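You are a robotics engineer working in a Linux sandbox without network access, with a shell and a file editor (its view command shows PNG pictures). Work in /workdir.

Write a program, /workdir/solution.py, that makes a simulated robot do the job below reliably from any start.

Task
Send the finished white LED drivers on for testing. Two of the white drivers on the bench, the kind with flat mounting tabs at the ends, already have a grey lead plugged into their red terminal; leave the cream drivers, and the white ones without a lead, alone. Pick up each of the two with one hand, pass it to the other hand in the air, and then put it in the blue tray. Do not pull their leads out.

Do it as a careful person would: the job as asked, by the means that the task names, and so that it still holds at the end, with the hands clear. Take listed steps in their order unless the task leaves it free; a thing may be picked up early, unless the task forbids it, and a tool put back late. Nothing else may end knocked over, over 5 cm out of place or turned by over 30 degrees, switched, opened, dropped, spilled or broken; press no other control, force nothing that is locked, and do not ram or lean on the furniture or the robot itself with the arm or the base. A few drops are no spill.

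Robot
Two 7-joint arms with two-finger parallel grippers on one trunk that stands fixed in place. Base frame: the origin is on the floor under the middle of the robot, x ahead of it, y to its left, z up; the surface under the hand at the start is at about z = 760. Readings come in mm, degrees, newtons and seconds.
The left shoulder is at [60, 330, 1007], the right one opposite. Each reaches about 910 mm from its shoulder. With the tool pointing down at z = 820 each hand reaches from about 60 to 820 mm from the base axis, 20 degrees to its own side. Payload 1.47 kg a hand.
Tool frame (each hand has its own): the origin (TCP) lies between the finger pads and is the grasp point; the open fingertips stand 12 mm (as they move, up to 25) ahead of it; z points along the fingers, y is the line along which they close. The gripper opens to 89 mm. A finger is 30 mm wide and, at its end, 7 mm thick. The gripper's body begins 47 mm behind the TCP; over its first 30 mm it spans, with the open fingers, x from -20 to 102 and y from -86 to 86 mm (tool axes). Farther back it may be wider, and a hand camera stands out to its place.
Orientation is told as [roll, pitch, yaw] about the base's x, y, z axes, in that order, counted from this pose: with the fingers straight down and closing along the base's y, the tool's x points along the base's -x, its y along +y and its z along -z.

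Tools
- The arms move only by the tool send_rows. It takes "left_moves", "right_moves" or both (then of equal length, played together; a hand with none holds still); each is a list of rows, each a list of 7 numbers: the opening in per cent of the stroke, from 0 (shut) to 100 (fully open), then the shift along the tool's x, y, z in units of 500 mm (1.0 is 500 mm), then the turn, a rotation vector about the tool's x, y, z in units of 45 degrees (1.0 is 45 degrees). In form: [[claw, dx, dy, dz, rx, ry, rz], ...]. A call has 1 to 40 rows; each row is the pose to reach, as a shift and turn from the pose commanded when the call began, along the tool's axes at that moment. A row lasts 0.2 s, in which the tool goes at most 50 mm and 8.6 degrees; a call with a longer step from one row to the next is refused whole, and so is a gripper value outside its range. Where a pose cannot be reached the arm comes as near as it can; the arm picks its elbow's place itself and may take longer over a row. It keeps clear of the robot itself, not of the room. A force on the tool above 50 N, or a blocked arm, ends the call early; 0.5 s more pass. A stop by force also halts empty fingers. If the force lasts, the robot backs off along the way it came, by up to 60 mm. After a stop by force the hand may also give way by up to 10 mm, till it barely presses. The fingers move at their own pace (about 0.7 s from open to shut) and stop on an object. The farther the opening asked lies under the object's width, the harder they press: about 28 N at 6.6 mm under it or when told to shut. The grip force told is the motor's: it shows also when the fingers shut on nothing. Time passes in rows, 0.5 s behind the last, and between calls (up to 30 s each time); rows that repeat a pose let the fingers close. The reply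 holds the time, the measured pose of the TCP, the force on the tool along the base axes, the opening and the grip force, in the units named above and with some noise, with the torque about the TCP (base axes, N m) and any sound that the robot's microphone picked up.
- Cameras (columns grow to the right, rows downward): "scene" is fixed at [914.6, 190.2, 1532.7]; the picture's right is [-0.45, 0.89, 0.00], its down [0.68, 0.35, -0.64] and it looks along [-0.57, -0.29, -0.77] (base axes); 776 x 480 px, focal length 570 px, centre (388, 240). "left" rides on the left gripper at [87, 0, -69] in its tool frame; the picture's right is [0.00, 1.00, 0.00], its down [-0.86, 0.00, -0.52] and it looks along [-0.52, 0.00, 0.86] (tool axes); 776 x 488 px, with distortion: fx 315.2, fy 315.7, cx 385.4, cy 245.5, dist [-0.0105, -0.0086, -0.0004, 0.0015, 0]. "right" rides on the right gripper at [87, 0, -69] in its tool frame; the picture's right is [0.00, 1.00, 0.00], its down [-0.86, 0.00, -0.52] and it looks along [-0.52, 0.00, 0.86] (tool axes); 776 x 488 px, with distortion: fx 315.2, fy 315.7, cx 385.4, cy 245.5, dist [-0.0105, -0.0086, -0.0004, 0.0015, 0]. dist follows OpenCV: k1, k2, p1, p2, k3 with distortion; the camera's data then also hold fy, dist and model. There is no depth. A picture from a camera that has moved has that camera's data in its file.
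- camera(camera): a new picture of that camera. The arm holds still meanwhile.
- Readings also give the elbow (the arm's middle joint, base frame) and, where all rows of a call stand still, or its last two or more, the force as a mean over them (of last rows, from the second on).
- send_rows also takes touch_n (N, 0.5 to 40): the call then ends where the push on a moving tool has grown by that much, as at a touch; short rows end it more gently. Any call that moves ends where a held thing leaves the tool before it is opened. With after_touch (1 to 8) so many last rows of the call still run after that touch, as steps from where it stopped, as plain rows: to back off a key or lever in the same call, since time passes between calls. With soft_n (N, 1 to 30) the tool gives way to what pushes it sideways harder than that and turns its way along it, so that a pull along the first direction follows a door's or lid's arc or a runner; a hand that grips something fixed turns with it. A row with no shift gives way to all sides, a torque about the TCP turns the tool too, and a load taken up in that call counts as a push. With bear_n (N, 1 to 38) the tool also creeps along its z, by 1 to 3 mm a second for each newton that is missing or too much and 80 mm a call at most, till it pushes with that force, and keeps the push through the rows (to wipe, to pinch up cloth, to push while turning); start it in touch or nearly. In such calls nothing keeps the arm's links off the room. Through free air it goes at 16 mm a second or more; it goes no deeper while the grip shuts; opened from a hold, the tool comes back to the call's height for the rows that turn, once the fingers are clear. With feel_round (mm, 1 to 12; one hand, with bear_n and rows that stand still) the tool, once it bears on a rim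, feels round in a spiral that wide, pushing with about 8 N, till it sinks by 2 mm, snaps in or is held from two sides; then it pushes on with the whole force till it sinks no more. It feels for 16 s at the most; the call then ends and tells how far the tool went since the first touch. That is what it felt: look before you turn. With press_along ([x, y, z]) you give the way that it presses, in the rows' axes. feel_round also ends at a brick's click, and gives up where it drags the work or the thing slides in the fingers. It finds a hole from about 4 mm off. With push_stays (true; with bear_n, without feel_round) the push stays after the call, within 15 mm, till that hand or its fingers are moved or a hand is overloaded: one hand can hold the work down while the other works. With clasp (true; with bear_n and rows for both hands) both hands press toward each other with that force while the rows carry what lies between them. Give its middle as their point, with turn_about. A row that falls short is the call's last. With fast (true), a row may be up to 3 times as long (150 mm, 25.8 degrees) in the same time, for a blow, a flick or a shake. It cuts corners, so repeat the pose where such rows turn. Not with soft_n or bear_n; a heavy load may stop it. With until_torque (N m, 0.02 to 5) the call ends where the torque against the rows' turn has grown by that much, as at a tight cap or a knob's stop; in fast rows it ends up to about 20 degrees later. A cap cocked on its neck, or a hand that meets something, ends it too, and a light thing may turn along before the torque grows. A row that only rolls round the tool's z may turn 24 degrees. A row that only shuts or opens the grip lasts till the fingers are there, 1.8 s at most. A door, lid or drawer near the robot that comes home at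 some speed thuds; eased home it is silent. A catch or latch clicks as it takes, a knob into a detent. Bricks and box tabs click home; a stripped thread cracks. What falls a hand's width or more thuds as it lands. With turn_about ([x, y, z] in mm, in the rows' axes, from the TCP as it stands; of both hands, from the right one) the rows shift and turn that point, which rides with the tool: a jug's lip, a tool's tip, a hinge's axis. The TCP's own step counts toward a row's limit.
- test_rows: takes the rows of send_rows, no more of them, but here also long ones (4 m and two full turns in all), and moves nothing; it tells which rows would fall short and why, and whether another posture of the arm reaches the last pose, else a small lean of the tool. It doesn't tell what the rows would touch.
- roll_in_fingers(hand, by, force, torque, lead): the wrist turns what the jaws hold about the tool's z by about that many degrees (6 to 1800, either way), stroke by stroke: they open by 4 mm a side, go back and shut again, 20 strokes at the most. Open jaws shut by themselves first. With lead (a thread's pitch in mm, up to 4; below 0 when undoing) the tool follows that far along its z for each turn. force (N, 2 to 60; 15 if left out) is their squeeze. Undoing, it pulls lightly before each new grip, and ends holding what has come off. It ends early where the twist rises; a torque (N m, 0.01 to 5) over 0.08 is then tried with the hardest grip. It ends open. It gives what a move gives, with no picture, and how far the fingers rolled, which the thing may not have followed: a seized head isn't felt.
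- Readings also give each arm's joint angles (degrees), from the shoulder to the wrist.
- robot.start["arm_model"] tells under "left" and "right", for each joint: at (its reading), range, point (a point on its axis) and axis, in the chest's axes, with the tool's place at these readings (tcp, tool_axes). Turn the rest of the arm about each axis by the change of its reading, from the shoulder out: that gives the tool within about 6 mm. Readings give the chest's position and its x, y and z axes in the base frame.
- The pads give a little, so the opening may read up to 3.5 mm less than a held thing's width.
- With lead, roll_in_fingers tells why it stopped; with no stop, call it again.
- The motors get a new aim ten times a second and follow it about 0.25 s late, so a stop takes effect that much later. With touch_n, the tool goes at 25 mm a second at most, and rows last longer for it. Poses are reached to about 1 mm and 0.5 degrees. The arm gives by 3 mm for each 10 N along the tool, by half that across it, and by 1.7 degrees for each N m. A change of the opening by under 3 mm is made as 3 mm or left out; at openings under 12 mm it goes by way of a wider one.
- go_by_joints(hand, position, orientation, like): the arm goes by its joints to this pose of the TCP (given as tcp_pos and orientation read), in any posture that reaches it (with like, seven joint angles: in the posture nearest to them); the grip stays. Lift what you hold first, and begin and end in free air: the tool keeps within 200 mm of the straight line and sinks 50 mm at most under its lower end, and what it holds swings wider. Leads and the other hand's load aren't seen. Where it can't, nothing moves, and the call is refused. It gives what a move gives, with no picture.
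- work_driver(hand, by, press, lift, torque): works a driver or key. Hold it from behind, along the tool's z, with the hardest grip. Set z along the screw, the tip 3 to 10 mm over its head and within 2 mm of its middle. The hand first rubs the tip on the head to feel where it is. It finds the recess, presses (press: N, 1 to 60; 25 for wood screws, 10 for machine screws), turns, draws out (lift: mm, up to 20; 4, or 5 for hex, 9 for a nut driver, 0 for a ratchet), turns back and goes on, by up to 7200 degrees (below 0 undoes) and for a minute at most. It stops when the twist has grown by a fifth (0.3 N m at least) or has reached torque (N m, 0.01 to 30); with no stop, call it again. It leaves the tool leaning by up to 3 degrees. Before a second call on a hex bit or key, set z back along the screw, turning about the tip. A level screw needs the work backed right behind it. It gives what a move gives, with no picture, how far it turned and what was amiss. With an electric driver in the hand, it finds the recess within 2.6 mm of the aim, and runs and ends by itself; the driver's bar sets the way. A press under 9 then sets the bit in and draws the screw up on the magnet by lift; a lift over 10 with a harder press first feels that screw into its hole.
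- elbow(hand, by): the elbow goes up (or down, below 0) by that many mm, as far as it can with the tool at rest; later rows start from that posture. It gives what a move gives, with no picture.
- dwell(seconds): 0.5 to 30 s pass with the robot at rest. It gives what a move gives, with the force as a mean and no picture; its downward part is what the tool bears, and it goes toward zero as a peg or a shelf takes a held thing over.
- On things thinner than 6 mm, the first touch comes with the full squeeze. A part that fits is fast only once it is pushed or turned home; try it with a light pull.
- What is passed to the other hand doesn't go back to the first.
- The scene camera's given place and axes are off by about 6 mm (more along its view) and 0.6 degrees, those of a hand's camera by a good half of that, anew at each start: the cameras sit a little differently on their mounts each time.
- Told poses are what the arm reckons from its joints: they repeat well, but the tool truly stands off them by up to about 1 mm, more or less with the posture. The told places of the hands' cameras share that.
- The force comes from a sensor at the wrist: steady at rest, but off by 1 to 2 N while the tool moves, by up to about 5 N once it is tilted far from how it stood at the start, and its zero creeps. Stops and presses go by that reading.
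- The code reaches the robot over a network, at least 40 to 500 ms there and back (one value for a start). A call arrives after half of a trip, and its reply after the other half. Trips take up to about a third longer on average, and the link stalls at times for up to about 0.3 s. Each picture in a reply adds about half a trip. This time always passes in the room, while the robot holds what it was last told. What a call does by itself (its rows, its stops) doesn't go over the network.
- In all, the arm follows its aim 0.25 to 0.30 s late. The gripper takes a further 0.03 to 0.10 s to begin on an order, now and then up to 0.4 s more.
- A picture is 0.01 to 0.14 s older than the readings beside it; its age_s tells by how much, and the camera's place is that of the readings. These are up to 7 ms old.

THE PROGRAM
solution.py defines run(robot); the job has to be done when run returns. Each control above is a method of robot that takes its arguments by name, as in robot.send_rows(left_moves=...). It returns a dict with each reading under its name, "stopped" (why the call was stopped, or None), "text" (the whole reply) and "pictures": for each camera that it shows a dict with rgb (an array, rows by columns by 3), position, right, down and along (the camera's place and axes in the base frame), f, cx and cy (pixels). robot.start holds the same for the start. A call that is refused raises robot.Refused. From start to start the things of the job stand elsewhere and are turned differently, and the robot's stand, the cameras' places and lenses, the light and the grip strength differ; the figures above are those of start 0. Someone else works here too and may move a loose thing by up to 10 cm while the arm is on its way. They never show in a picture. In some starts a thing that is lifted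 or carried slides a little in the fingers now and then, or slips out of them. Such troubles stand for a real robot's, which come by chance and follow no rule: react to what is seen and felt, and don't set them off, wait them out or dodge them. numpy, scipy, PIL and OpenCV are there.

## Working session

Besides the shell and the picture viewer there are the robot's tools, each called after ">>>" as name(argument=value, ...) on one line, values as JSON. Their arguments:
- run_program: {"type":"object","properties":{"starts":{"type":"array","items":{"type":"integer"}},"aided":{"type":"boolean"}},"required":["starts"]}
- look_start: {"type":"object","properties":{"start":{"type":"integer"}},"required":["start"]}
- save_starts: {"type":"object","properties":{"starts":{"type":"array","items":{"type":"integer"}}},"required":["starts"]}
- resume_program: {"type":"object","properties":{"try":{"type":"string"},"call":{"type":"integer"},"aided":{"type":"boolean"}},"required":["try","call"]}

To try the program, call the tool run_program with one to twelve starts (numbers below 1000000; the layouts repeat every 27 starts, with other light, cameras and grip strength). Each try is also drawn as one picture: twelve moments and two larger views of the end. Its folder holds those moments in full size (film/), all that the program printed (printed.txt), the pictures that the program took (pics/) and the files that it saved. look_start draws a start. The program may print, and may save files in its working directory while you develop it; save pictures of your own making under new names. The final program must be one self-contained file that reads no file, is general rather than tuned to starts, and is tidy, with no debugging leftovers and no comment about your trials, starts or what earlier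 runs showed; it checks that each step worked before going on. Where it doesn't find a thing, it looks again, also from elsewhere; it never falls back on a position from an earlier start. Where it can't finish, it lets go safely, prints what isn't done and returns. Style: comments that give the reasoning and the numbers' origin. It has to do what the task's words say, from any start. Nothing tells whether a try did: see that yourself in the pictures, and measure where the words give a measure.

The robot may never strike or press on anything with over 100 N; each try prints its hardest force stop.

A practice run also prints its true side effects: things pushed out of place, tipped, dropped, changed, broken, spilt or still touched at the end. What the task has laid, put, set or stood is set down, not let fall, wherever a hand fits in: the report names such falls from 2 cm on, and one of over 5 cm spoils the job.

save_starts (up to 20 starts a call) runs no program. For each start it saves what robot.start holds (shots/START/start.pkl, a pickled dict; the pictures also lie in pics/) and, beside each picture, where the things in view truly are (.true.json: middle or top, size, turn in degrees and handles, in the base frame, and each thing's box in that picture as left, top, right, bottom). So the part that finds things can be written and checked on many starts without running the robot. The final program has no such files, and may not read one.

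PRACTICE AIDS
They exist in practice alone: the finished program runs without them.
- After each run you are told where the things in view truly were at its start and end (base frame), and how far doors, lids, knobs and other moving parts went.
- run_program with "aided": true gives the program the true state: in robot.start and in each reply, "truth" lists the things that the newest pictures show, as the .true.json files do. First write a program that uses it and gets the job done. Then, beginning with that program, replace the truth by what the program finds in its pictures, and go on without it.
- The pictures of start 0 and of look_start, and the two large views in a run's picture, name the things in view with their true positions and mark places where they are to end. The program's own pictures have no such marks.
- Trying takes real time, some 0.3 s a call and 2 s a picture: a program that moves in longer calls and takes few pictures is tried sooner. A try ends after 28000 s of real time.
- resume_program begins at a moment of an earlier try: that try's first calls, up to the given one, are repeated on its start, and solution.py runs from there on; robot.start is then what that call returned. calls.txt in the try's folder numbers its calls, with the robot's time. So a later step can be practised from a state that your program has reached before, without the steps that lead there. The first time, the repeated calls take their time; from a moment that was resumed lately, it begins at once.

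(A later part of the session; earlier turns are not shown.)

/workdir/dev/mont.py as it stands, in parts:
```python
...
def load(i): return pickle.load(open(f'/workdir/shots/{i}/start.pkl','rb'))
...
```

View /workdir/dev/m_scene_0.jpg

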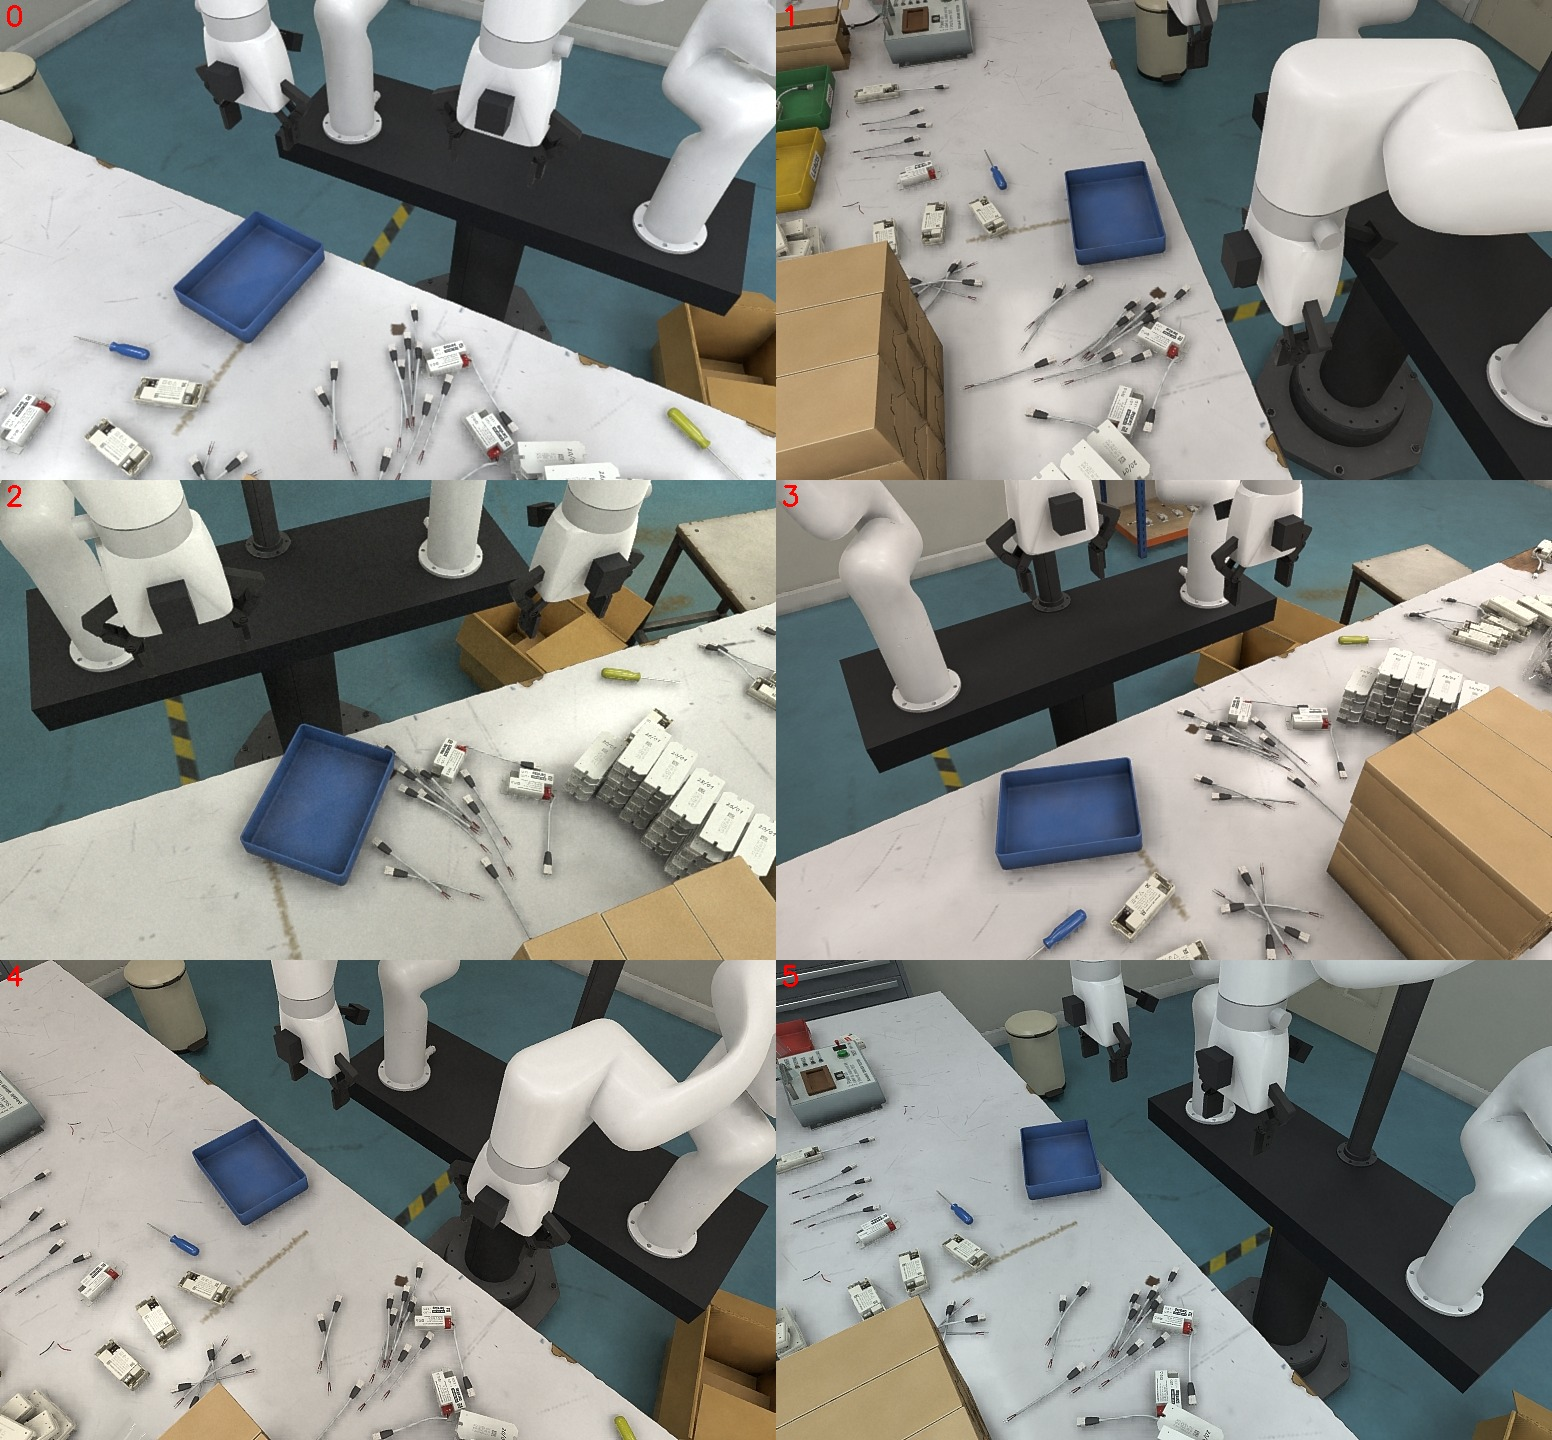

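View /workdir/dev/m_left_0.jpg

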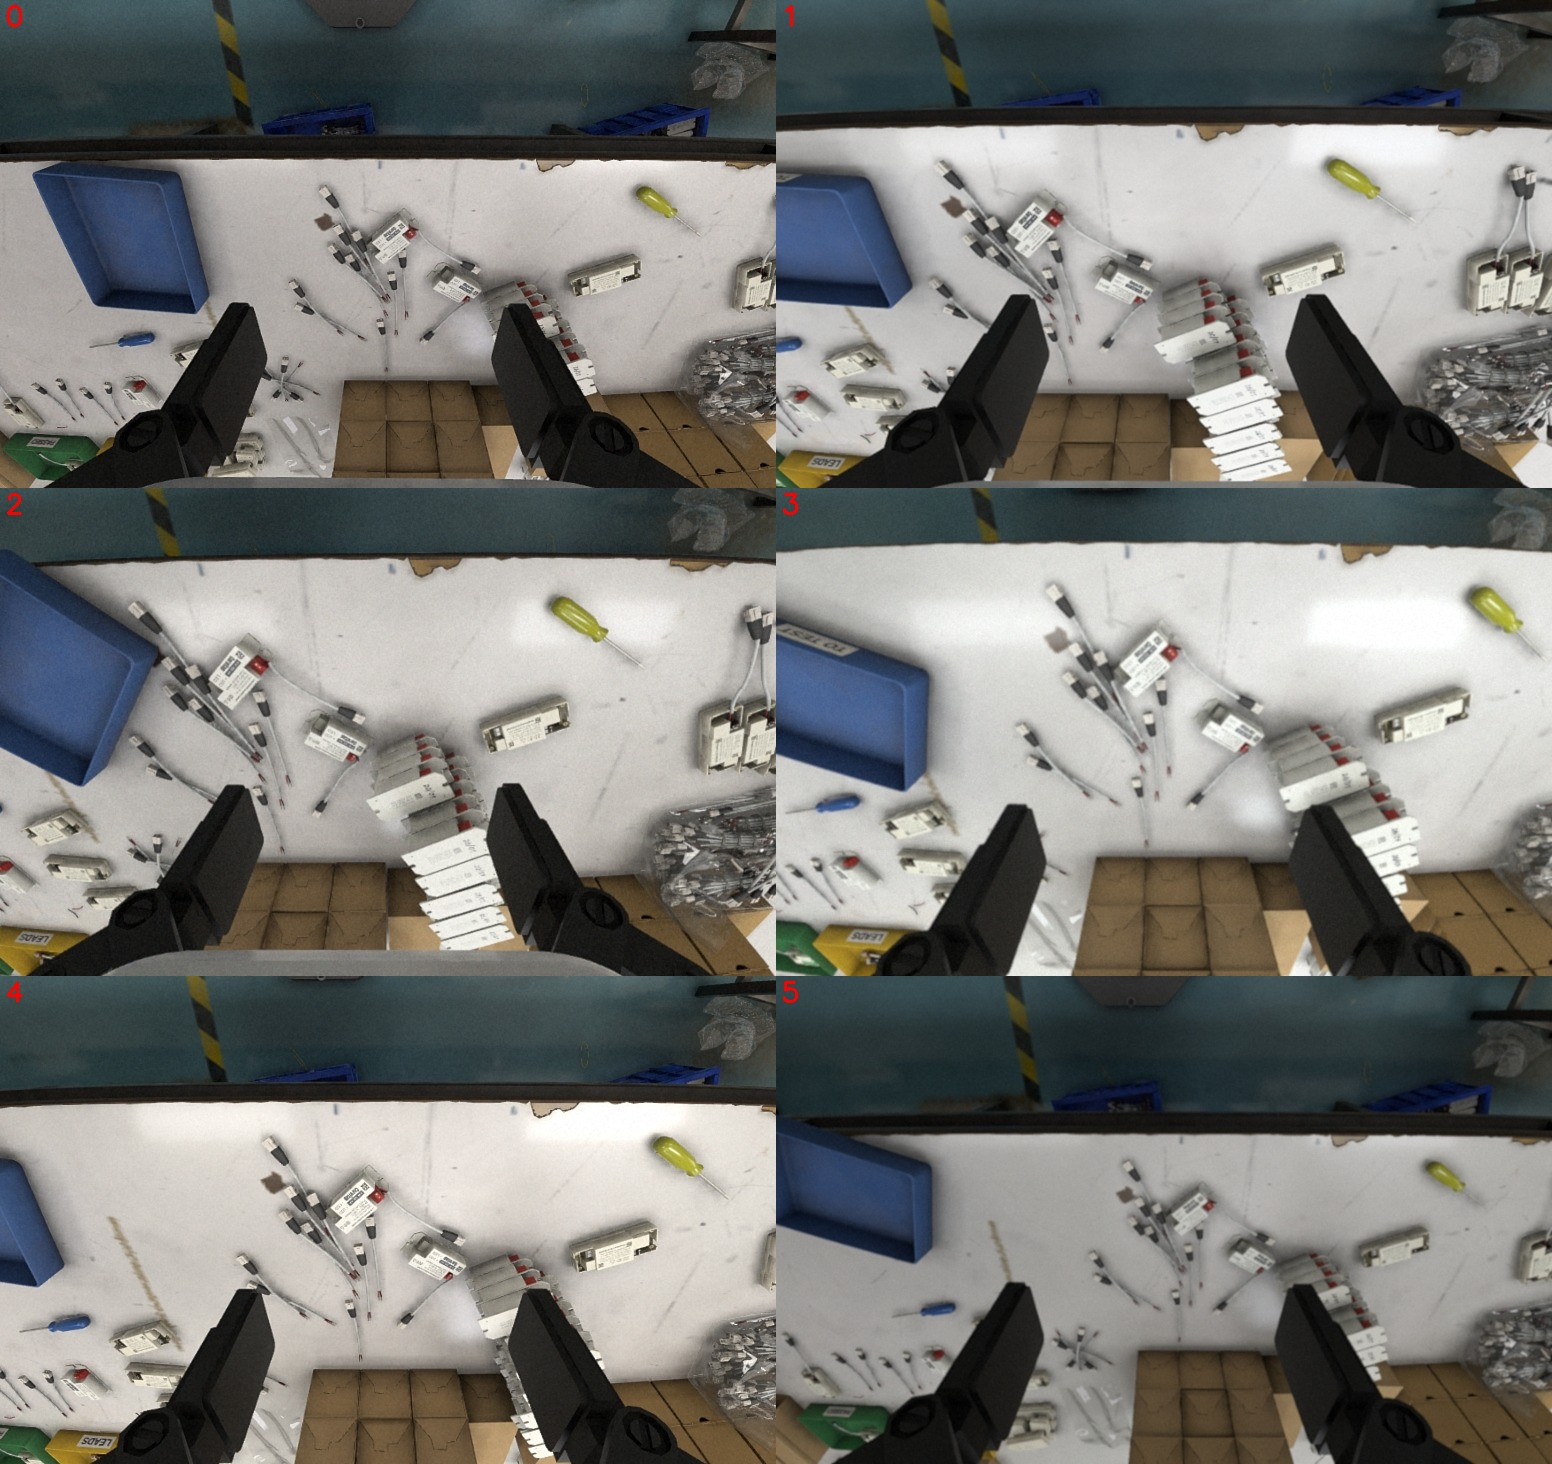

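```bash
cd /workdir && cat > dev/base.py <<'E'
import numpy as np, cv2, pickle
from scipy.spatial.transform import Rotation as Rot
R0=np.diag([-1.,1.,-1.])
def rot_of(o): return Rot.from_euler('xyz',o,degrees=True).as_matrix()@R0
def rpy_of(R): return Rot.from_matrix(R@R0).as_euler('xyz',degrees=True)
class Bot:
    def __init__(s,robot):
        s.r=robot; s.last=robot.start; s.grip={'left':100,'right':100}; s.n=0
    def pose(s,h): return np.array(s.last[h+'_tcp_pos'],float),rot_of(s.last[h+'_orientation'])
    def rows(s,h,p,R,g,n):
        p0,Ra=s.pose(h); d=Ra.T@(np.array(p,float)-p0); w=Rot.from_matrix(Ra.T@R).as_rotvec(degrees=True)
        return [[g]+list(d*k/n/500)+list(w*k/n/45) for k in range(1,n+1)]
    def move(s,step=35,**kw):
        t={h:kw.pop(h) for h in ('left','right') if h in kw}
        n=1
        for h,(p,R,*g) in t.items():
            p0,Ra=s.pose(h); n=max(n,int(np.ceil(np.linalg.norm(np.array(p)-p0)/step)),int(np.ceil(np.degrees(Rot.from_matrix(Ra.T@R).magnitude())/8)))
            if g: s.grip[h]=g[0]
        a={h+'_moves':s.rows(h,v[0],v[1],s.grip[h],n) for h,v in t.items()}
        for k in a: a[k]=a[k]+[a[k][-1]]
        s.last=s.r.send_rows(**a,**kw)
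        print('move',{h:(np.round(s.pose(h)[0]-v[0],1).tolist(),round(np.degrees(Rot.from_matrix(s.pose(h)[1].T@v[1]).magnitude()),1),s.last[h+'_joint angles']) for h,v in t.items()},s.last['stopped'],list(s.last.get('pictures',{})))
        return s.last
    def shot(s,c,name=None):
        r=s.r.camera(camera=c); p=r['pictures'][c]
        pickle.dump({k:v for k,v in r.items()},open(f'{name or s.n}_{c}.pkl','wb')); s.n+=1
        return r
E
cat dev/base.py > solution.py; cat >> solution.py <<'E'
def run(robot):
    b=Bot(robot)
    print([t for t in robot.start['truth']][:3] if isinstance(robot.start['truth'],list) else robot.start['truth'].keys())
    r=b.move(left=([505,77,900],rot_of([0,0,0])))
    print(r['text'])
    r=b.shot('left'); print(r['text'],r.keys())
    b.move(left=([505,77,830],rot_of([0,0,0]))); b.shot('left')
    b.move(left=([505,77,830],rot_of([0,0,-47]))); b.shot('left')
    b.move(left=([505,77,830],rot_of([0,0,-120]))); b.shot('left')
    b.move(left=([505,77,900],rot_of([0,0,0])))
    b.move(left=([582,172,900],rot_of([0,0,0]))); b.shot('left')
    b.move(left=([560,150,870],rot_of([0,0,45]))); b.shot('left')
    b.move(left=([450,100,1000],rot_of([0,0,0])))
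    b.move(right=([450,-150,1000],rot_of([80,0,0])))
    b.move(right=([450,-150,1000],rot_of([0,0,0])))
E
```

```text
(no output)
```

>>> run_program(starts=[0], aided=true)

```text
start 0: the program ran to its end; ended at 24 s after 16 calls; force stops 0; side effects: none; picture: runs/003_start0/film.png
truly, at the start (base frame, mm): wired flanged led driver middle [505.0, 77.0, 770.0], turned -137.0 degrees; tray wired top [508.0, -264.0, 763.0], turned -5.0 degrees; wired flanged led driver middle [582.0, 172.0, 770.0], turned 147.0 degrees; TO TEST tray middle [508.0, -264.0, 780.0], turned -5.0 degrees; terminal release button middle [493.0, 103.0, 775.0], slid to -0.0 (shut 0.0, open 2.0); lead plug middle [451.0, 1.0, 764.0], turned to -0.7 degrees (shut 0.0, open 75.0); output lead middle [502.0, 116.0, 772.0], turned -137.0 degrees; lead plug middle [512.0, 36.0, 769.0], turned to -1.4 degrees (shut 0.0, open 75.0); lead cable middle [498.0, 24.0, 762.0], turned to -0.6 degrees (shut 0.0, open 75.0); lead plug middle [503.0, 14.0, 766.0], turned to -0.2 degrees (shut 0.0, open 75.0); lead cable middle [522.0, 145.0, 772.0], turned to 1.6 degrees (shut 0.0, open 75.0); lead plug middle [532.0, 5.0, 768.0], turned to -0.5 degrees (shut 0.0, open 75.0); output lead middle [536.0, 38.0, 762.0], turned -68.0 degrees; lead plug middle [542.0, 94.0, 764.0], turned to -0.9 degrees (shut 0.0, open 75.0); lead cable middle [549.0, 40.0, 765.0], turned to -0.2 degrees (shut 0.0, open 75.0); lead plug middle [549.0, 26.0, 764.0], turned to 0.0 degrees (shut 0.0, open 75.0)
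truly, at the end (base frame, mm): wired flanged led driver middle [505.0, 77.0, 770.0], turned -137.0 degrees; tray wired top [508.0, -264.0, 763.0], turned -5.0 degrees; wired flanged led driver middle [582.0, 172.0, 770.0], turned 147.0 degrees; terminal release button middle [493.0, 103.0, 775.0], slid to -0.0 (shut 0.0, open 2.0); output lead middle [502.0, 116.0, 772.0], turned -137.0 degrees; lead cable middle [522.0, 145.0, 772.0], turned to 1.6 degrees (shut 0.0, open 75.0); lead plug middle [512.0, 36.0, 769.0], turned to -1.4 degrees (shut 0.0, open 75.0); lead plug middle [542.0, 94.0, 764.0], turned to -0.9 degrees (shut 0.0, open 75.0); lead cable middle [498.0, 24.0, 762.0], turned to -0.6 degrees (shut 0.0, open 75.0); lead plug middle [503.0, 14.0, 766.0], turned to -0.2 degrees (shut 0.0, open 75.0); lead plug middle [451.0, 1.0, 764.0], turned to -0.7 degrees (shut 0.0, open 75.0); output lead middle [536.0, 38.0, 762.0], turned -68.0 degrees; lead cable middle [561.0, 55.0, 767.0], turned to -1.2 degrees (shut 0.0, open 75.0); lead cable middle [549.0, 40.0, 765.0], turned to -0.2 degrees (shut 0.0, open 75.0); TO TEST tray middle [508.0, -264.0, 780.0], turned -5.0 degrees; lead plug middle [532.0, 5.0, 768.0], turned to -0.5 degrees (shut 0.0, open 75.0)
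truly, parts that move: terminal release button slides from 0 (shut) to 2 (open) mm: -0 at the start, -0 to -0 on the way, -0 at the end; lead plug turns from 0 (shut) to 75 (open) degrees: -0.7 at the start, -0.7 to -0.7 on the way, -0.7 at the end; lead plug turns from 0 (shut) to 75 (open) degrees: -1.4 at the start, -1.4 to -1.4 on the way, -1.4 at the end; lead cable turns from 0 (shut) to 75 (open) degrees: -0.6 at the start, -0.6 to -0.6 on the way, -0.6 at the end; lead plug turns from 0 (shut) to 75 (open) degrees: -0.2 at the start, -0.2 to -0.2 on the way, -0.2 at the end; lead cable turns from 0 (shut) to 75 (open) degrees: 1.6 at the start, 1.6 to 1.6 on the way, 1.6 at the end; lead plug turns from 0 (shut) to 75 (open) degrees: -0.5 at the start, -0.5 to -0.5 on the way, -0.5 at the end; lead plug turns from 0 (shut) to 75 (open) degrees: -0.9 at the start, -0.9 to -0.9 on the way, -0.9 at the end
[{'name': 'wired flanged led driver', 'centre': [505.0, 77.0, 770.0], 'size': [37.0, 21.0, 80.0], 'yaw': -137.0, 'tilt': 90, 'foot_top_z': [760.0, 781.0]}, {'name': 'tray wired', 'top': [508.0, -264.0, 763.0], 'size': [188.0, 138.0], 'yaw': -5.0}, {'name': 'wired flanged led driver', 'centre': [582.0, 172.0, 770.0], 'size': [37.0, 21.0, 80.0], 'yaw': 147.0, 'tilt': 90, 'foot_top_z': [760.0, 781.0]}]
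move {'left': ([-0.1, 0.1, -0.2], np.float64(0.1), [34.4, 12.1, -5.0, 113.5, 1.3, 54.5, -151.4])} None []
time: 2.1
left_tcp_pos: [504.9, 77.1, 899.8]
left_orientation: [0.0, 0.1, 0.0]
left_force: [-0.2, -0.2, -0.1]
left_moment: [0.04, -0.02, 0.0]
left_gripper_width: 88.7
left_grasp_force: 0.0
left_joint angles: [34.4, 12.1, -5.0, 113.5, 1.3, 54.5, -151.4]
left_elbow: [155.1, 270.0, 1283.0]
right_tcp_pos: [431.3, -249.6, 1027.9]
right_orientation: [0.3, 0.0, -0.4]
right_force: [-0.1, -0.1, 0.1]
right_moment: [0.0, 0.0, 0.0]
right_gripper_width: 88.7
right_grasp_force: 0.1
right_joint angles: [91.3, -47.3, -57.0, 123.4, -37.9, 87.5, -132.8]
right_elbow: [108.0, -525.0, 1227.0]
left joints allow a turn about the tool's z of: [20.0, -360.0]
chest position: [0.1, -0.0, 1007.1]
chest axes: [[1.0, 0.0, 0.0], [0.0, 1.0, 0.0], [0.0, 0.0, 1.0]]
taken dict_keys(['stopped', 'text', 'taken', 'truth', 'pictures'])
move {'left': ([-0.3, 0.1, -0.1], np.float64(0.1), [33.5, 18.3, -4.0, 117.5, 1.8, 44.3, -151.7])} None []
move {'left': ([0.9, 0.0, 0.8], np.float64(0.2), [-20.5, 29.7, 54.3, 116.1, -31.5, 49.9, -175.6])} None []
move {'left': ([1.3, -0.3, 0.4], np.float64(48.7), [-35.7, 89.5, 99.8, 111.1, -86.2, 98.6, -175.6])} None []
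move {'left': ([-0.9, -0.5, -1.0], np.float64(0.2), [-34.7, 81.0, 104.2, 107.2, -76.8, 100.7, -105.0])} None []
move {'left': ([0.0, 0.2, 0.8], np.float64(0.4), [-41.7, 82.0, 104.1, 99.1, -80.0, 102.7, -120.2])} None []
move {'left': ([-0.8, 0.1, 0.4], np.float64(0.2), [-42.3, 82.9, 100.8, 104.6, -80.2, 98.6, -71.3])} None []
move {'left': ([0.3, -0.4, 0.1], np.float64(0.3), [-38.4, 76.1, 117.6, 110.0, -66.5, 109.9, -100.6])} None []
move {'right': ([0.1, 1.2, 0.5], np.float64(0.2), [90.4, -100.4, -87.2, 142.5, -31.0, 42.7, -153.3])} None []
move {'right': ([0.2, -0.8, -0.3], np.float64(0.2), [110.2, -37.7, -69.1, 118.9, -35.6, 78.8, -126.1])} None []
```

```bash
cd /workdir && ls runs/003_start0 runs/003_start0/pics; cat runs/003_start0/calls.txt | cut -c1-150; python3 - <<'E'
import cv2,numpy as np,glob
fs=sorted(glob.glob('runs/003_start0/pics/*left.png'))[-6:]
print(fs)
ims=[cv2.imread(f) for f in fs]
cv2.imwrite('dev/t.jpg',np.vstack([np.hstack(ims[k:k+2]) for k in (0,2,4)]),[1,92])
E
```

```text
runs/003_start0:
0_left.pkl
1_left.pkl
2_left.pkl
3_left.pkl
4_left.pkl
5_left.pkl
calls.txt
film
film.png
pics
printed.txt
solution.py

runs/003_start0/pics:
000_left.json
000_left.png
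000_right.json
000_right.png
000_scene.json
000_scene.png
002_left.json
002_left.png
004_left.json
004_left.png
007_left.json
007_left.png
009_left.json
009_left.png
013_left.json
013_left.png
015_left.json
015_left.png
1 2.1 s send_rows
2 2.4 s camera
3 3.9 s send_rows
4 4.1 s camera
5 6.4 s send_rows
6 6.6 s camera
7 8.3 s send_rows
8 8.6 s camera
9 11.4 s send_rows
10 13.2 s send_rows
11 13.4 s camera
12 15.7 s send_rows
13 15.9 s camera
14 18.2 s send_rows
15 21.1 s send_rows
16 24.1 s send_rows
['runs/003_start0/pics/002_left.png', 'runs/003_start0/pics/004_left.png', 'runs/003_start0/pics/007_left.png', 'runs/003_start0/pics/009_left.png', 'runs/003_start0/pics/013_left.png', 'runs/003_start0/pics/015_left.png']
```

View /workdir/dev/t.jpg

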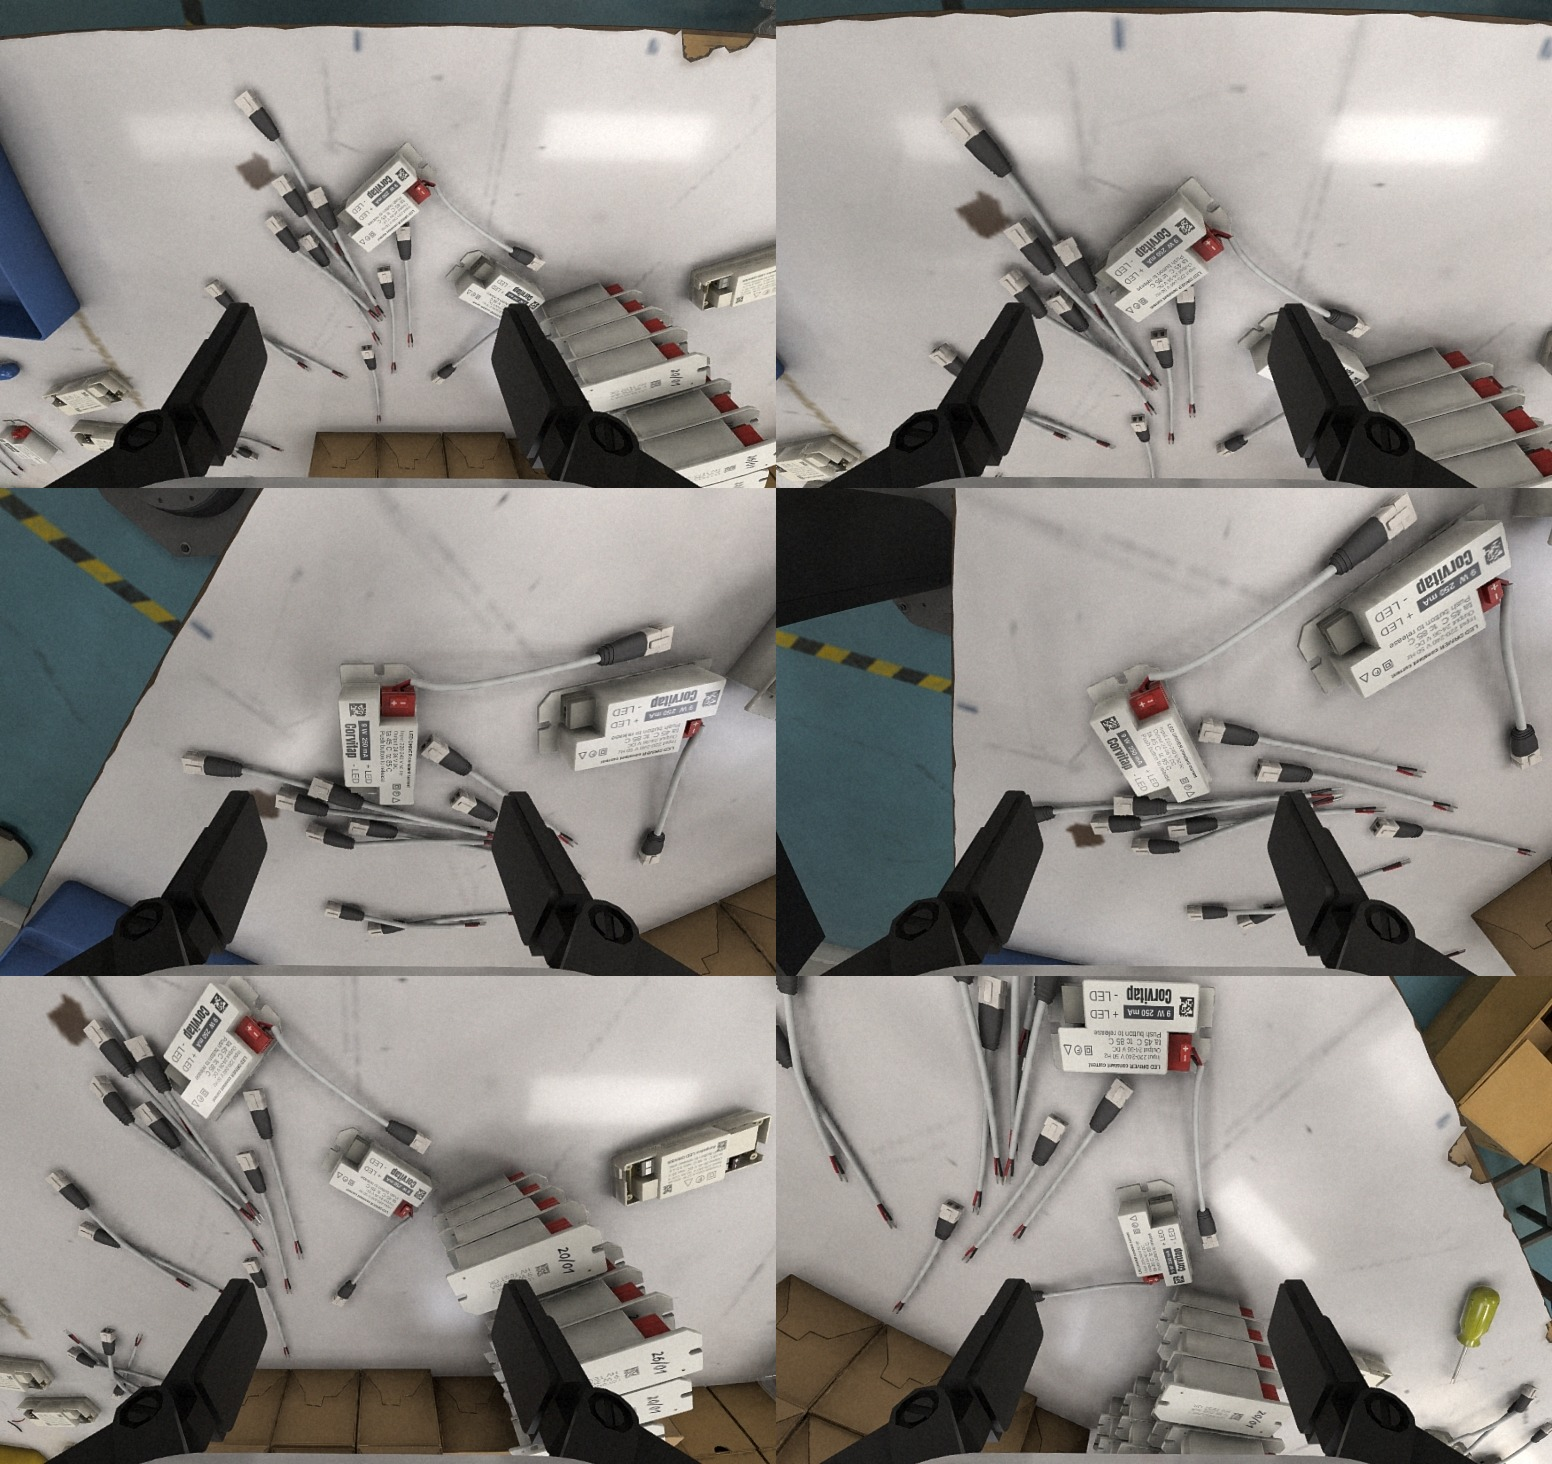

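View /workdir/runs/003_start0/film.png

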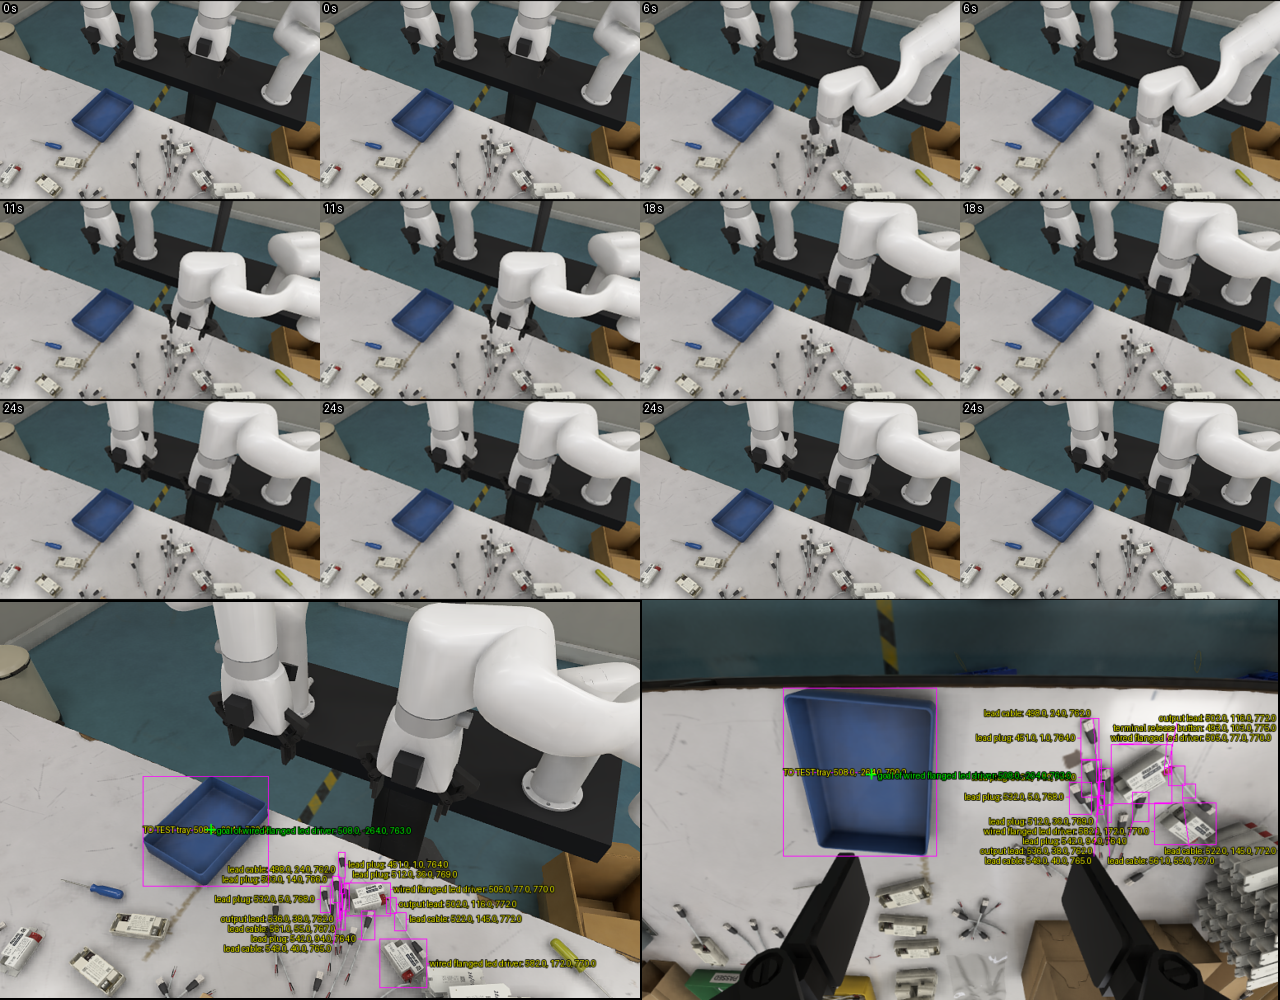

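```bash
cd /workdir && cat > dev/geo.py <<'E'
import numpy as np, cv2, pickle
def project(p,P):
    d=np.asarray(P,float)-p['position']; z=d@p['along']; x=d@p['right']/z; y=d@p['down']/z
    if 'dist' in p:
        k1,k2,p1,p2,k3=p['dist']; r2=x*x+y*y; g=1+k1*r2+k2*r2**2+k3*r2**3
        x,y=x*g+2*p1*x*y+p2*(r2+2*x*x), y*g+p1*(r2+2*y*y)+2*p2*x*y
    return np.stack([p['f']*x+p['cx'],p.get('fy',p['f'])*y+p['cy']],-1)
def rect(p,c,hd,hx,hy,s):
    a=np.radians(hd); X=np.array([np.cos(a),np.sin(a),0]); Y=np.array([-np.sin(a),np.cos(a),0])
    u,v=np.meshgrid(np.arange(-hx,hx+1e-6,1/s),np.arange(hy,-hy-1e-6,-1/s))
    uv=project(p,np.array(c)+u[...,None]*X+v[...,None]*Y).astype(np.float32)
    return cv2.remap(p['rgb'],uv[...,0],uv[...,1],cv2.INTER_CUBIC)
def grid(im,hx,hy,s,st=10):
    im=im[:,:,::-1].copy(); o=im.copy()
    for x in range(-hx//st*st,hx+1,st): cv2.line(o,(int((x+hx)*s),0),(int((x+hx)*s),im.shape[0]),(0,255,0) if x else (255,0,0),1)
    for y in range(-hy//st*st,hy+1,st): cv2.line(o,(0,int((hy-y)*s)),(im.shape[1],int((hy-y)*s)),(0,255,0) if y else (255,0,0),1)
    return cv2.addWeighted(im,0.7,o,0.3,0)
E
python3 - <<'E'
import sys; sys.path.insert(0,'dev')
from geo import *
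P=[pickle.load(open(f'runs/003_start0/{i}_left.pkl','rb'))['pictures']['left'] for i in range(6)]
ims=[grid(rect(P[i],c,h,50,30,7),50,30,7) for i,c,h in [(1,[505,77,781],133),(2,[505,77,781],133),(3,[505,77,781],133),(5,[505,77,781],133),(2,[505,77,761.5],133),(3,[582,172,761.5],57)]]
cv2.imwrite('dev/t.jpg',np.vstack([np.hstack(ims[k:k+2]) for k in (0,2,4)]),[1,92])
E
```

```text
(no output)
```

View /workdir/dev/t.jpg

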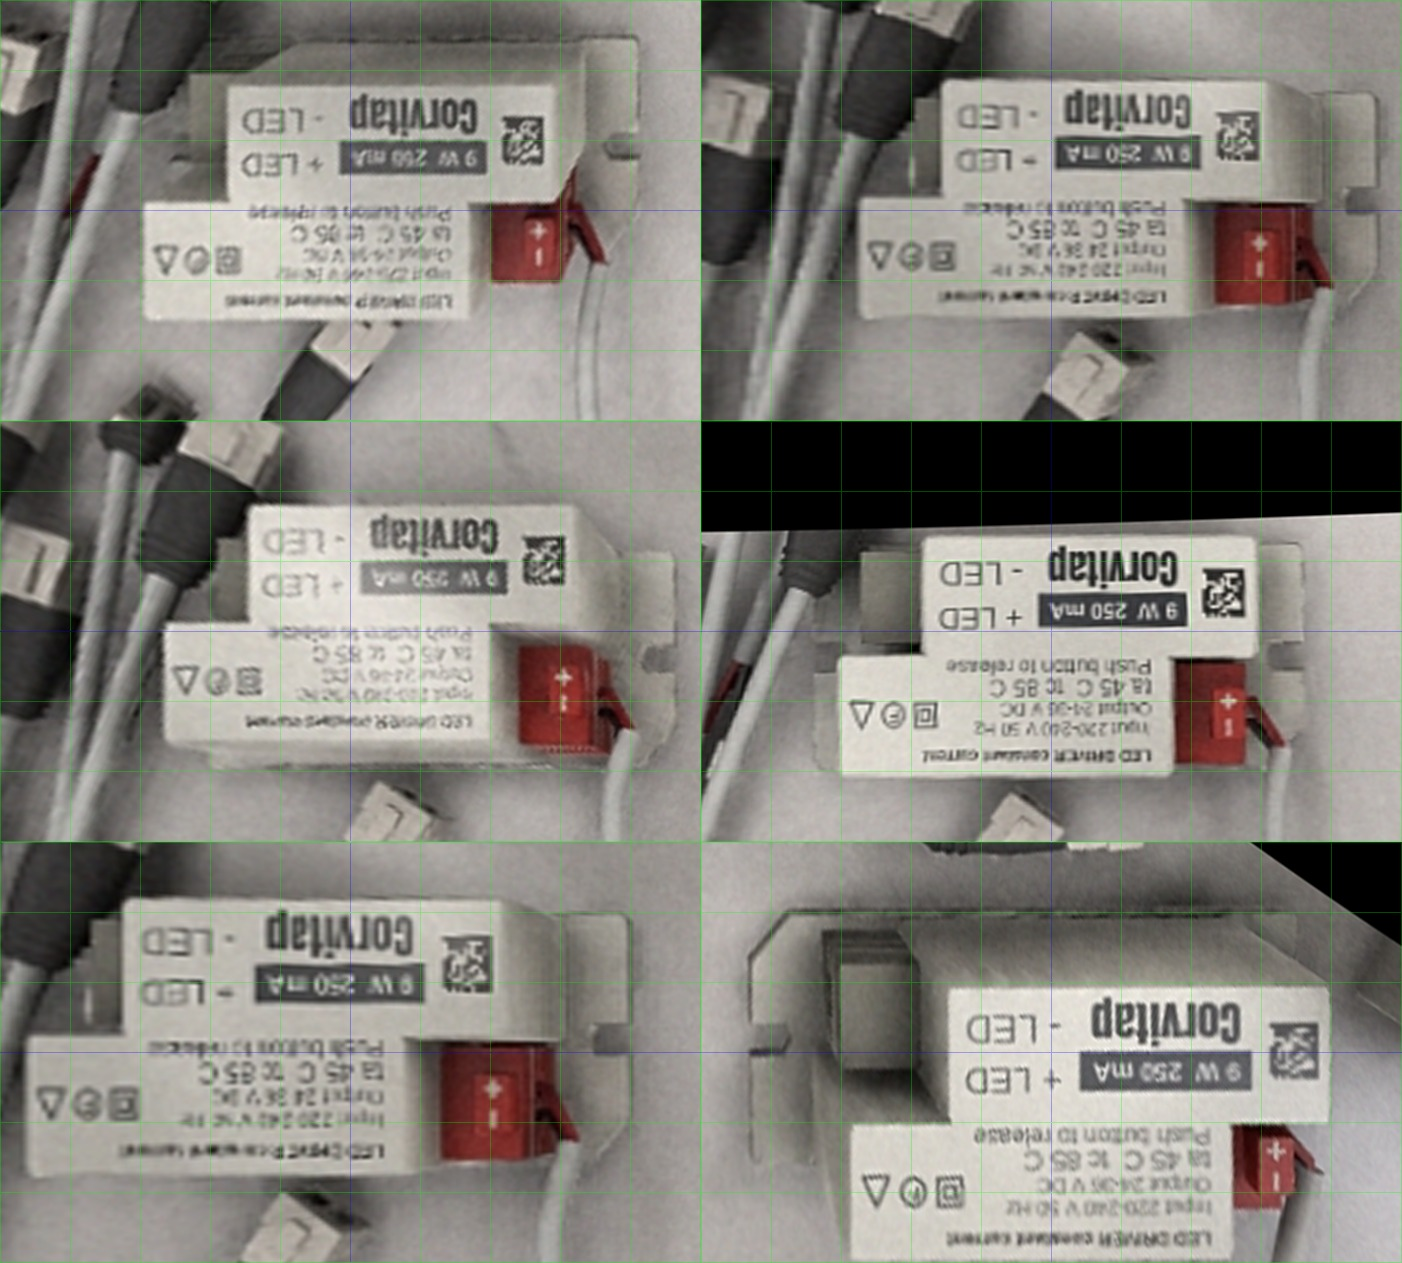

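```bash
cd /workdir && cat dev/base.py > solution.py; cat >> solution.py <<'E'
def run(robot):
    b=Bot(robot)
    def shot(c,n):
        r=b.shot(c,n); r['state']={k:v for k,v in b.last.items() if k not in('pictures','truth')}; pickle.dump(r,open(f'{n}_{c}.pkl','wb'))
    b.move(left=([450,200,950],rot_of([0,0,0]),38))
    # right camera looks along +y : tool z is 31 deg off
    b.move(right=([450,-130,1050],rot_of([0,0,90])))
    b.move(right=([450,-60,1000],rot_of([0,-55,90])))
    shot('right','a')
    b.move(left=([450,200,950],rot_of([0,0,90]),38)); shot('right','b')
    b.move(left=([450,200,950],rot_of([0,0,90]),100)); shot('right','c')
    b.move(left=([450,200,950],rot_of([0,0,180]),38)); shot('right','d')
    b.move(left=([450,200,950],rot_of([0,0,270]),60)); shot('right','e')
    shot('left','f')
    b.move(left=([450,200,950],rot_of([0,0,270]),38)); shot('right','g')
    shot('left','h')
    b.move(left=([450,200,950],rot_of([0,0,270]),0)); shot('right','i'); shot('left','j')
    print(robot.test_rows(left_moves=[[50,0,0,0.1,0,0,0],[50,0,0,1.5,0,0,0]]))
E
```

```text
(no output)
```

>>> run_program(starts=[0])

```text
start 0: the program ran to its end; ended at 24 s after 20 calls; force stops 0; side effects: none; picture: runs/004_start0/film.png
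truly, at the start (base frame, mm): wired flanged led driver middle [505.0, 77.0, 770.0], turned -137.0 degrees; tray wired top [508.0, -264.0, 763.0], turned -5.0 degrees; wired flanged led driver middle [582.0, 172.0, 770.0], turned 147.0 degrees; TO TEST tray middle [508.0, -264.0, 780.0], turned -5.0 degrees; terminal release button middle [493.0, 103.0, 775.0], slid to -0.0 (shut 0.0, open 2.0); lead plug middle [451.0, 1.0, 764.0], turned to -0.7 degrees (shut 0.0, open 75.0); output lead middle [502.0, 116.0, 772.0], turned -137.0 degrees; lead plug middle [512.0, 36.0, 769.0], turned to -1.4 degrees (shut 0.0, open 75.0); lead cable middle [498.0, 24.0, 762.0], turned to -0.6 degrees (shut 0.0, open 75.0); lead plug middle [503.0, 14.0, 766.0], turned to -0.2 degrees (shut 0.0, open 75.0); lead cable middle [522.0, 145.0, 772.0], turned to 1.6 degrees (shut 0.0, open 75.0); lead plug middle [532.0, 5.0, 768.0], turned to -0.5 degrees (shut 0.0, open 75.0); output lead middle [536.0, 38.0, 762.0], turned -68.0 degrees; lead plug middle [542.0, 94.0, 764.0], turned to -0.9 degrees (shut 0.0, open 75.0); lead cable middle [549.0, 40.0, 765.0], turned to -0.2 degrees (shut 0.0, open 75.0); lead plug middle [549.0, 26.0, 764.0], turned to 0.0 degrees (shut 0.0, open 75.0)
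truly, at the end (base frame, mm): wired flanged led driver middle [505.0, 77.0, 770.0], turned -137.0 degrees; tray wired top [508.0, -264.0, 763.0], turned -5.0 degrees; wired flanged led driver middle [582.0, 172.0, 770.0], turned 147.0 degrees; lead cable middle [522.0, 145.0, 772.0], turned to 1.6 degrees (shut 0.0, open 75.0); flanged led driver middle [605.0, 252.0, 833.0], turned 27.0 degrees; output lead middle [502.0, 116.0, 772.0], turned -137.0 degrees; terminal release button middle [493.0, 103.0, 775.0], slid to -0.0 (shut 0.0, open 2.0); terminal release button middle [613.0, 304.0, 870.0], slid to -0.0 (shut 0.0, open 2.0); lead plug middle [551.0, 188.0, 766.0], turned to 0.4 degrees (shut 0.0, open 75.0); flanged led driver middle [603.0, 255.0, 812.0], turned 28.0 degrees; flanged led driver middle [634.0, 285.0, 874.0], turned 30.0 degrees; terminal release button middle [612.0, 306.0, 849.0], slid to -0.0 (shut 0.0, open 2.0); flanged led driver middle [633.0, 287.0, 853.0], turned 30.0 degrees; flanged led driver middle [604.0, 253.0, 791.0], turned 28.0 degrees; lead plug middle [542.0, 94.0, 764.0], turned to -0.9 degrees (shut 0.0, open 75.0); flanged led driver middle [633.0, 286.0, 833.0], turned 30.0 degrees
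truly, parts that move: terminal release button slides from 0 (shut) to 2 (open) mm: -0 at the start, -0 to -0 on the way, -0 at the end; lead plug turns from 0 (shut) to 75 (open) degrees: -0.7 at the start, -0.7 to -0.7 on the way, -0.7 at the end; lead plug turns from 0 (shut) to 75 (open) degrees: -1.4 at the start, -1.4 to -1.4 on the way, -1.4 at the end; lead cable turns from 0 (shut) to 75 (open) degrees: -0.6 at the start, -0.6 to -0.6 on the way, -0.6 at the end; lead plug turns from 0 (shut) to 75 (open) degrees: -0.2 at the start, -0.2 to -0.2 on the way, -0.2 at the end; lead cable turns from 0 (shut) to 75 (open) degrees: 1.6 at the start, 1.6 to 1.6 on the way, 1.6 at the end; lead plug turns from 0 (shut) to 75 (open) degrees: -0.5 at the start, -0.5 to -0.5 on the way, -0.5 at the end; lead plug turns from 0 (shut) to 75 (open) degrees: -0.9 at the start, -0.9 to -0.9 on the way, -0.9 at the end
move {'left': ([0.3, 0.3, 0.0], np.float64(0.2), [31.7, -10.1, -12.7, 130.5, -2.6, 59.5, -159.5])} None []
move {'right': ([-2.2, -11.2, -3.1], np.float64(8.5), [167.9, -102.5, -28.0, 104.6, -88.4, 152.5, -175.3])} None []
move {'right': ([-2.8, -79.5, 44.5], np.float64(54.4), [167.6, -103.3, -28.0, 105.4, -88.3, 151.6, -175.2])} None []
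move {'left': ([-0.1, 0.2, -0.4], np.float64(0.2), [23.7, -10.1, -5.2, 130.8, -0.8, 59.2, -70.9])} None []
move {'left': ([0.0, -0.2, 0.7], np.float64(0.2), [23.8, -10.1, -5.2, 130.7, -0.8, 59.3, -70.9])} None []
move {'left': ([0.3, 0.4, -0.3], np.float64(0.5), [16.1, -9.9, 2.4, 130.5, -0.1, 59.4, 18.3])} None []
move {'left': ([-0.9, -0.3, -0.4], np.float64(0.3), [8.3, -10.3, 9.7, 130.9, 2.1, 59.2, 107.1])} None []
move {'left': ([0.2, -0.1, -0.1], np.float64(0.3), [8.4, -10.2, 9.6, 130.7, 2.0, 59.2, 106.5])} None []
move {'left': ([0.1, -0.3, 0.9], np.float64(0.2), [8.3, -10.3, 9.6, 130.6, 2.1, 59.4, 107.0])} None []
{'stopped': None, 'text': 'left hand would fall short: row 2 (row 2: joint 2 at its end (1 is at the shoulder); short by 40.0 mm and 0.0 degrees; no clear posture reaches the last pose from here)', 'left hand would fall short': 'row 2 (row 2: joint 2 at its end (1 is at the shoulder); short by 40.0 mm and 0.0 degrees; no clear posture reaches the last pose from here)', 'pictures': {}}
```

```bash
cd /workdir && cat dev/base.py > solution.py; cat >> solution.py <<'E'
def run(robot):
    b=Bot(robot)
    def shot(c,n):
        r=b.shot(c,n); r['state']={k:v for k,v in b.last.items() if k not in('pictures','truth')}; pickle.dump(r,open(f'{n}_{c}.pkl','wb'))
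    b.move(left=([450,170,950],rot_of([0,0,0]),38))
    for y in (-90,-180,-270): b.move(right=([450,-130,1020],rot_of([0,0,y])))
    b.move(right=([450,-20,1000],rot_of([0,-55,90])))
    shot('right','a')
    b.move(left=([450,170,950],rot_of([0,0,90]),38)); shot('right','b')
    b.move(left=([450,170,950],rot_of([0,0,180]),38)); shot('right','d')
    b.move(left=([450,170,950],rot_of([0,0,270]),38)); shot('right','g');shot('left','h')
    b.move(left=([450,170,950],rot_of([0,0,270]),100)); shot('right','e')
    b.move(left=([450,170,950],rot_of([0,0,270]),60)); shot('right','i'); shot('left','j')
E
```

```text
(no output)
```

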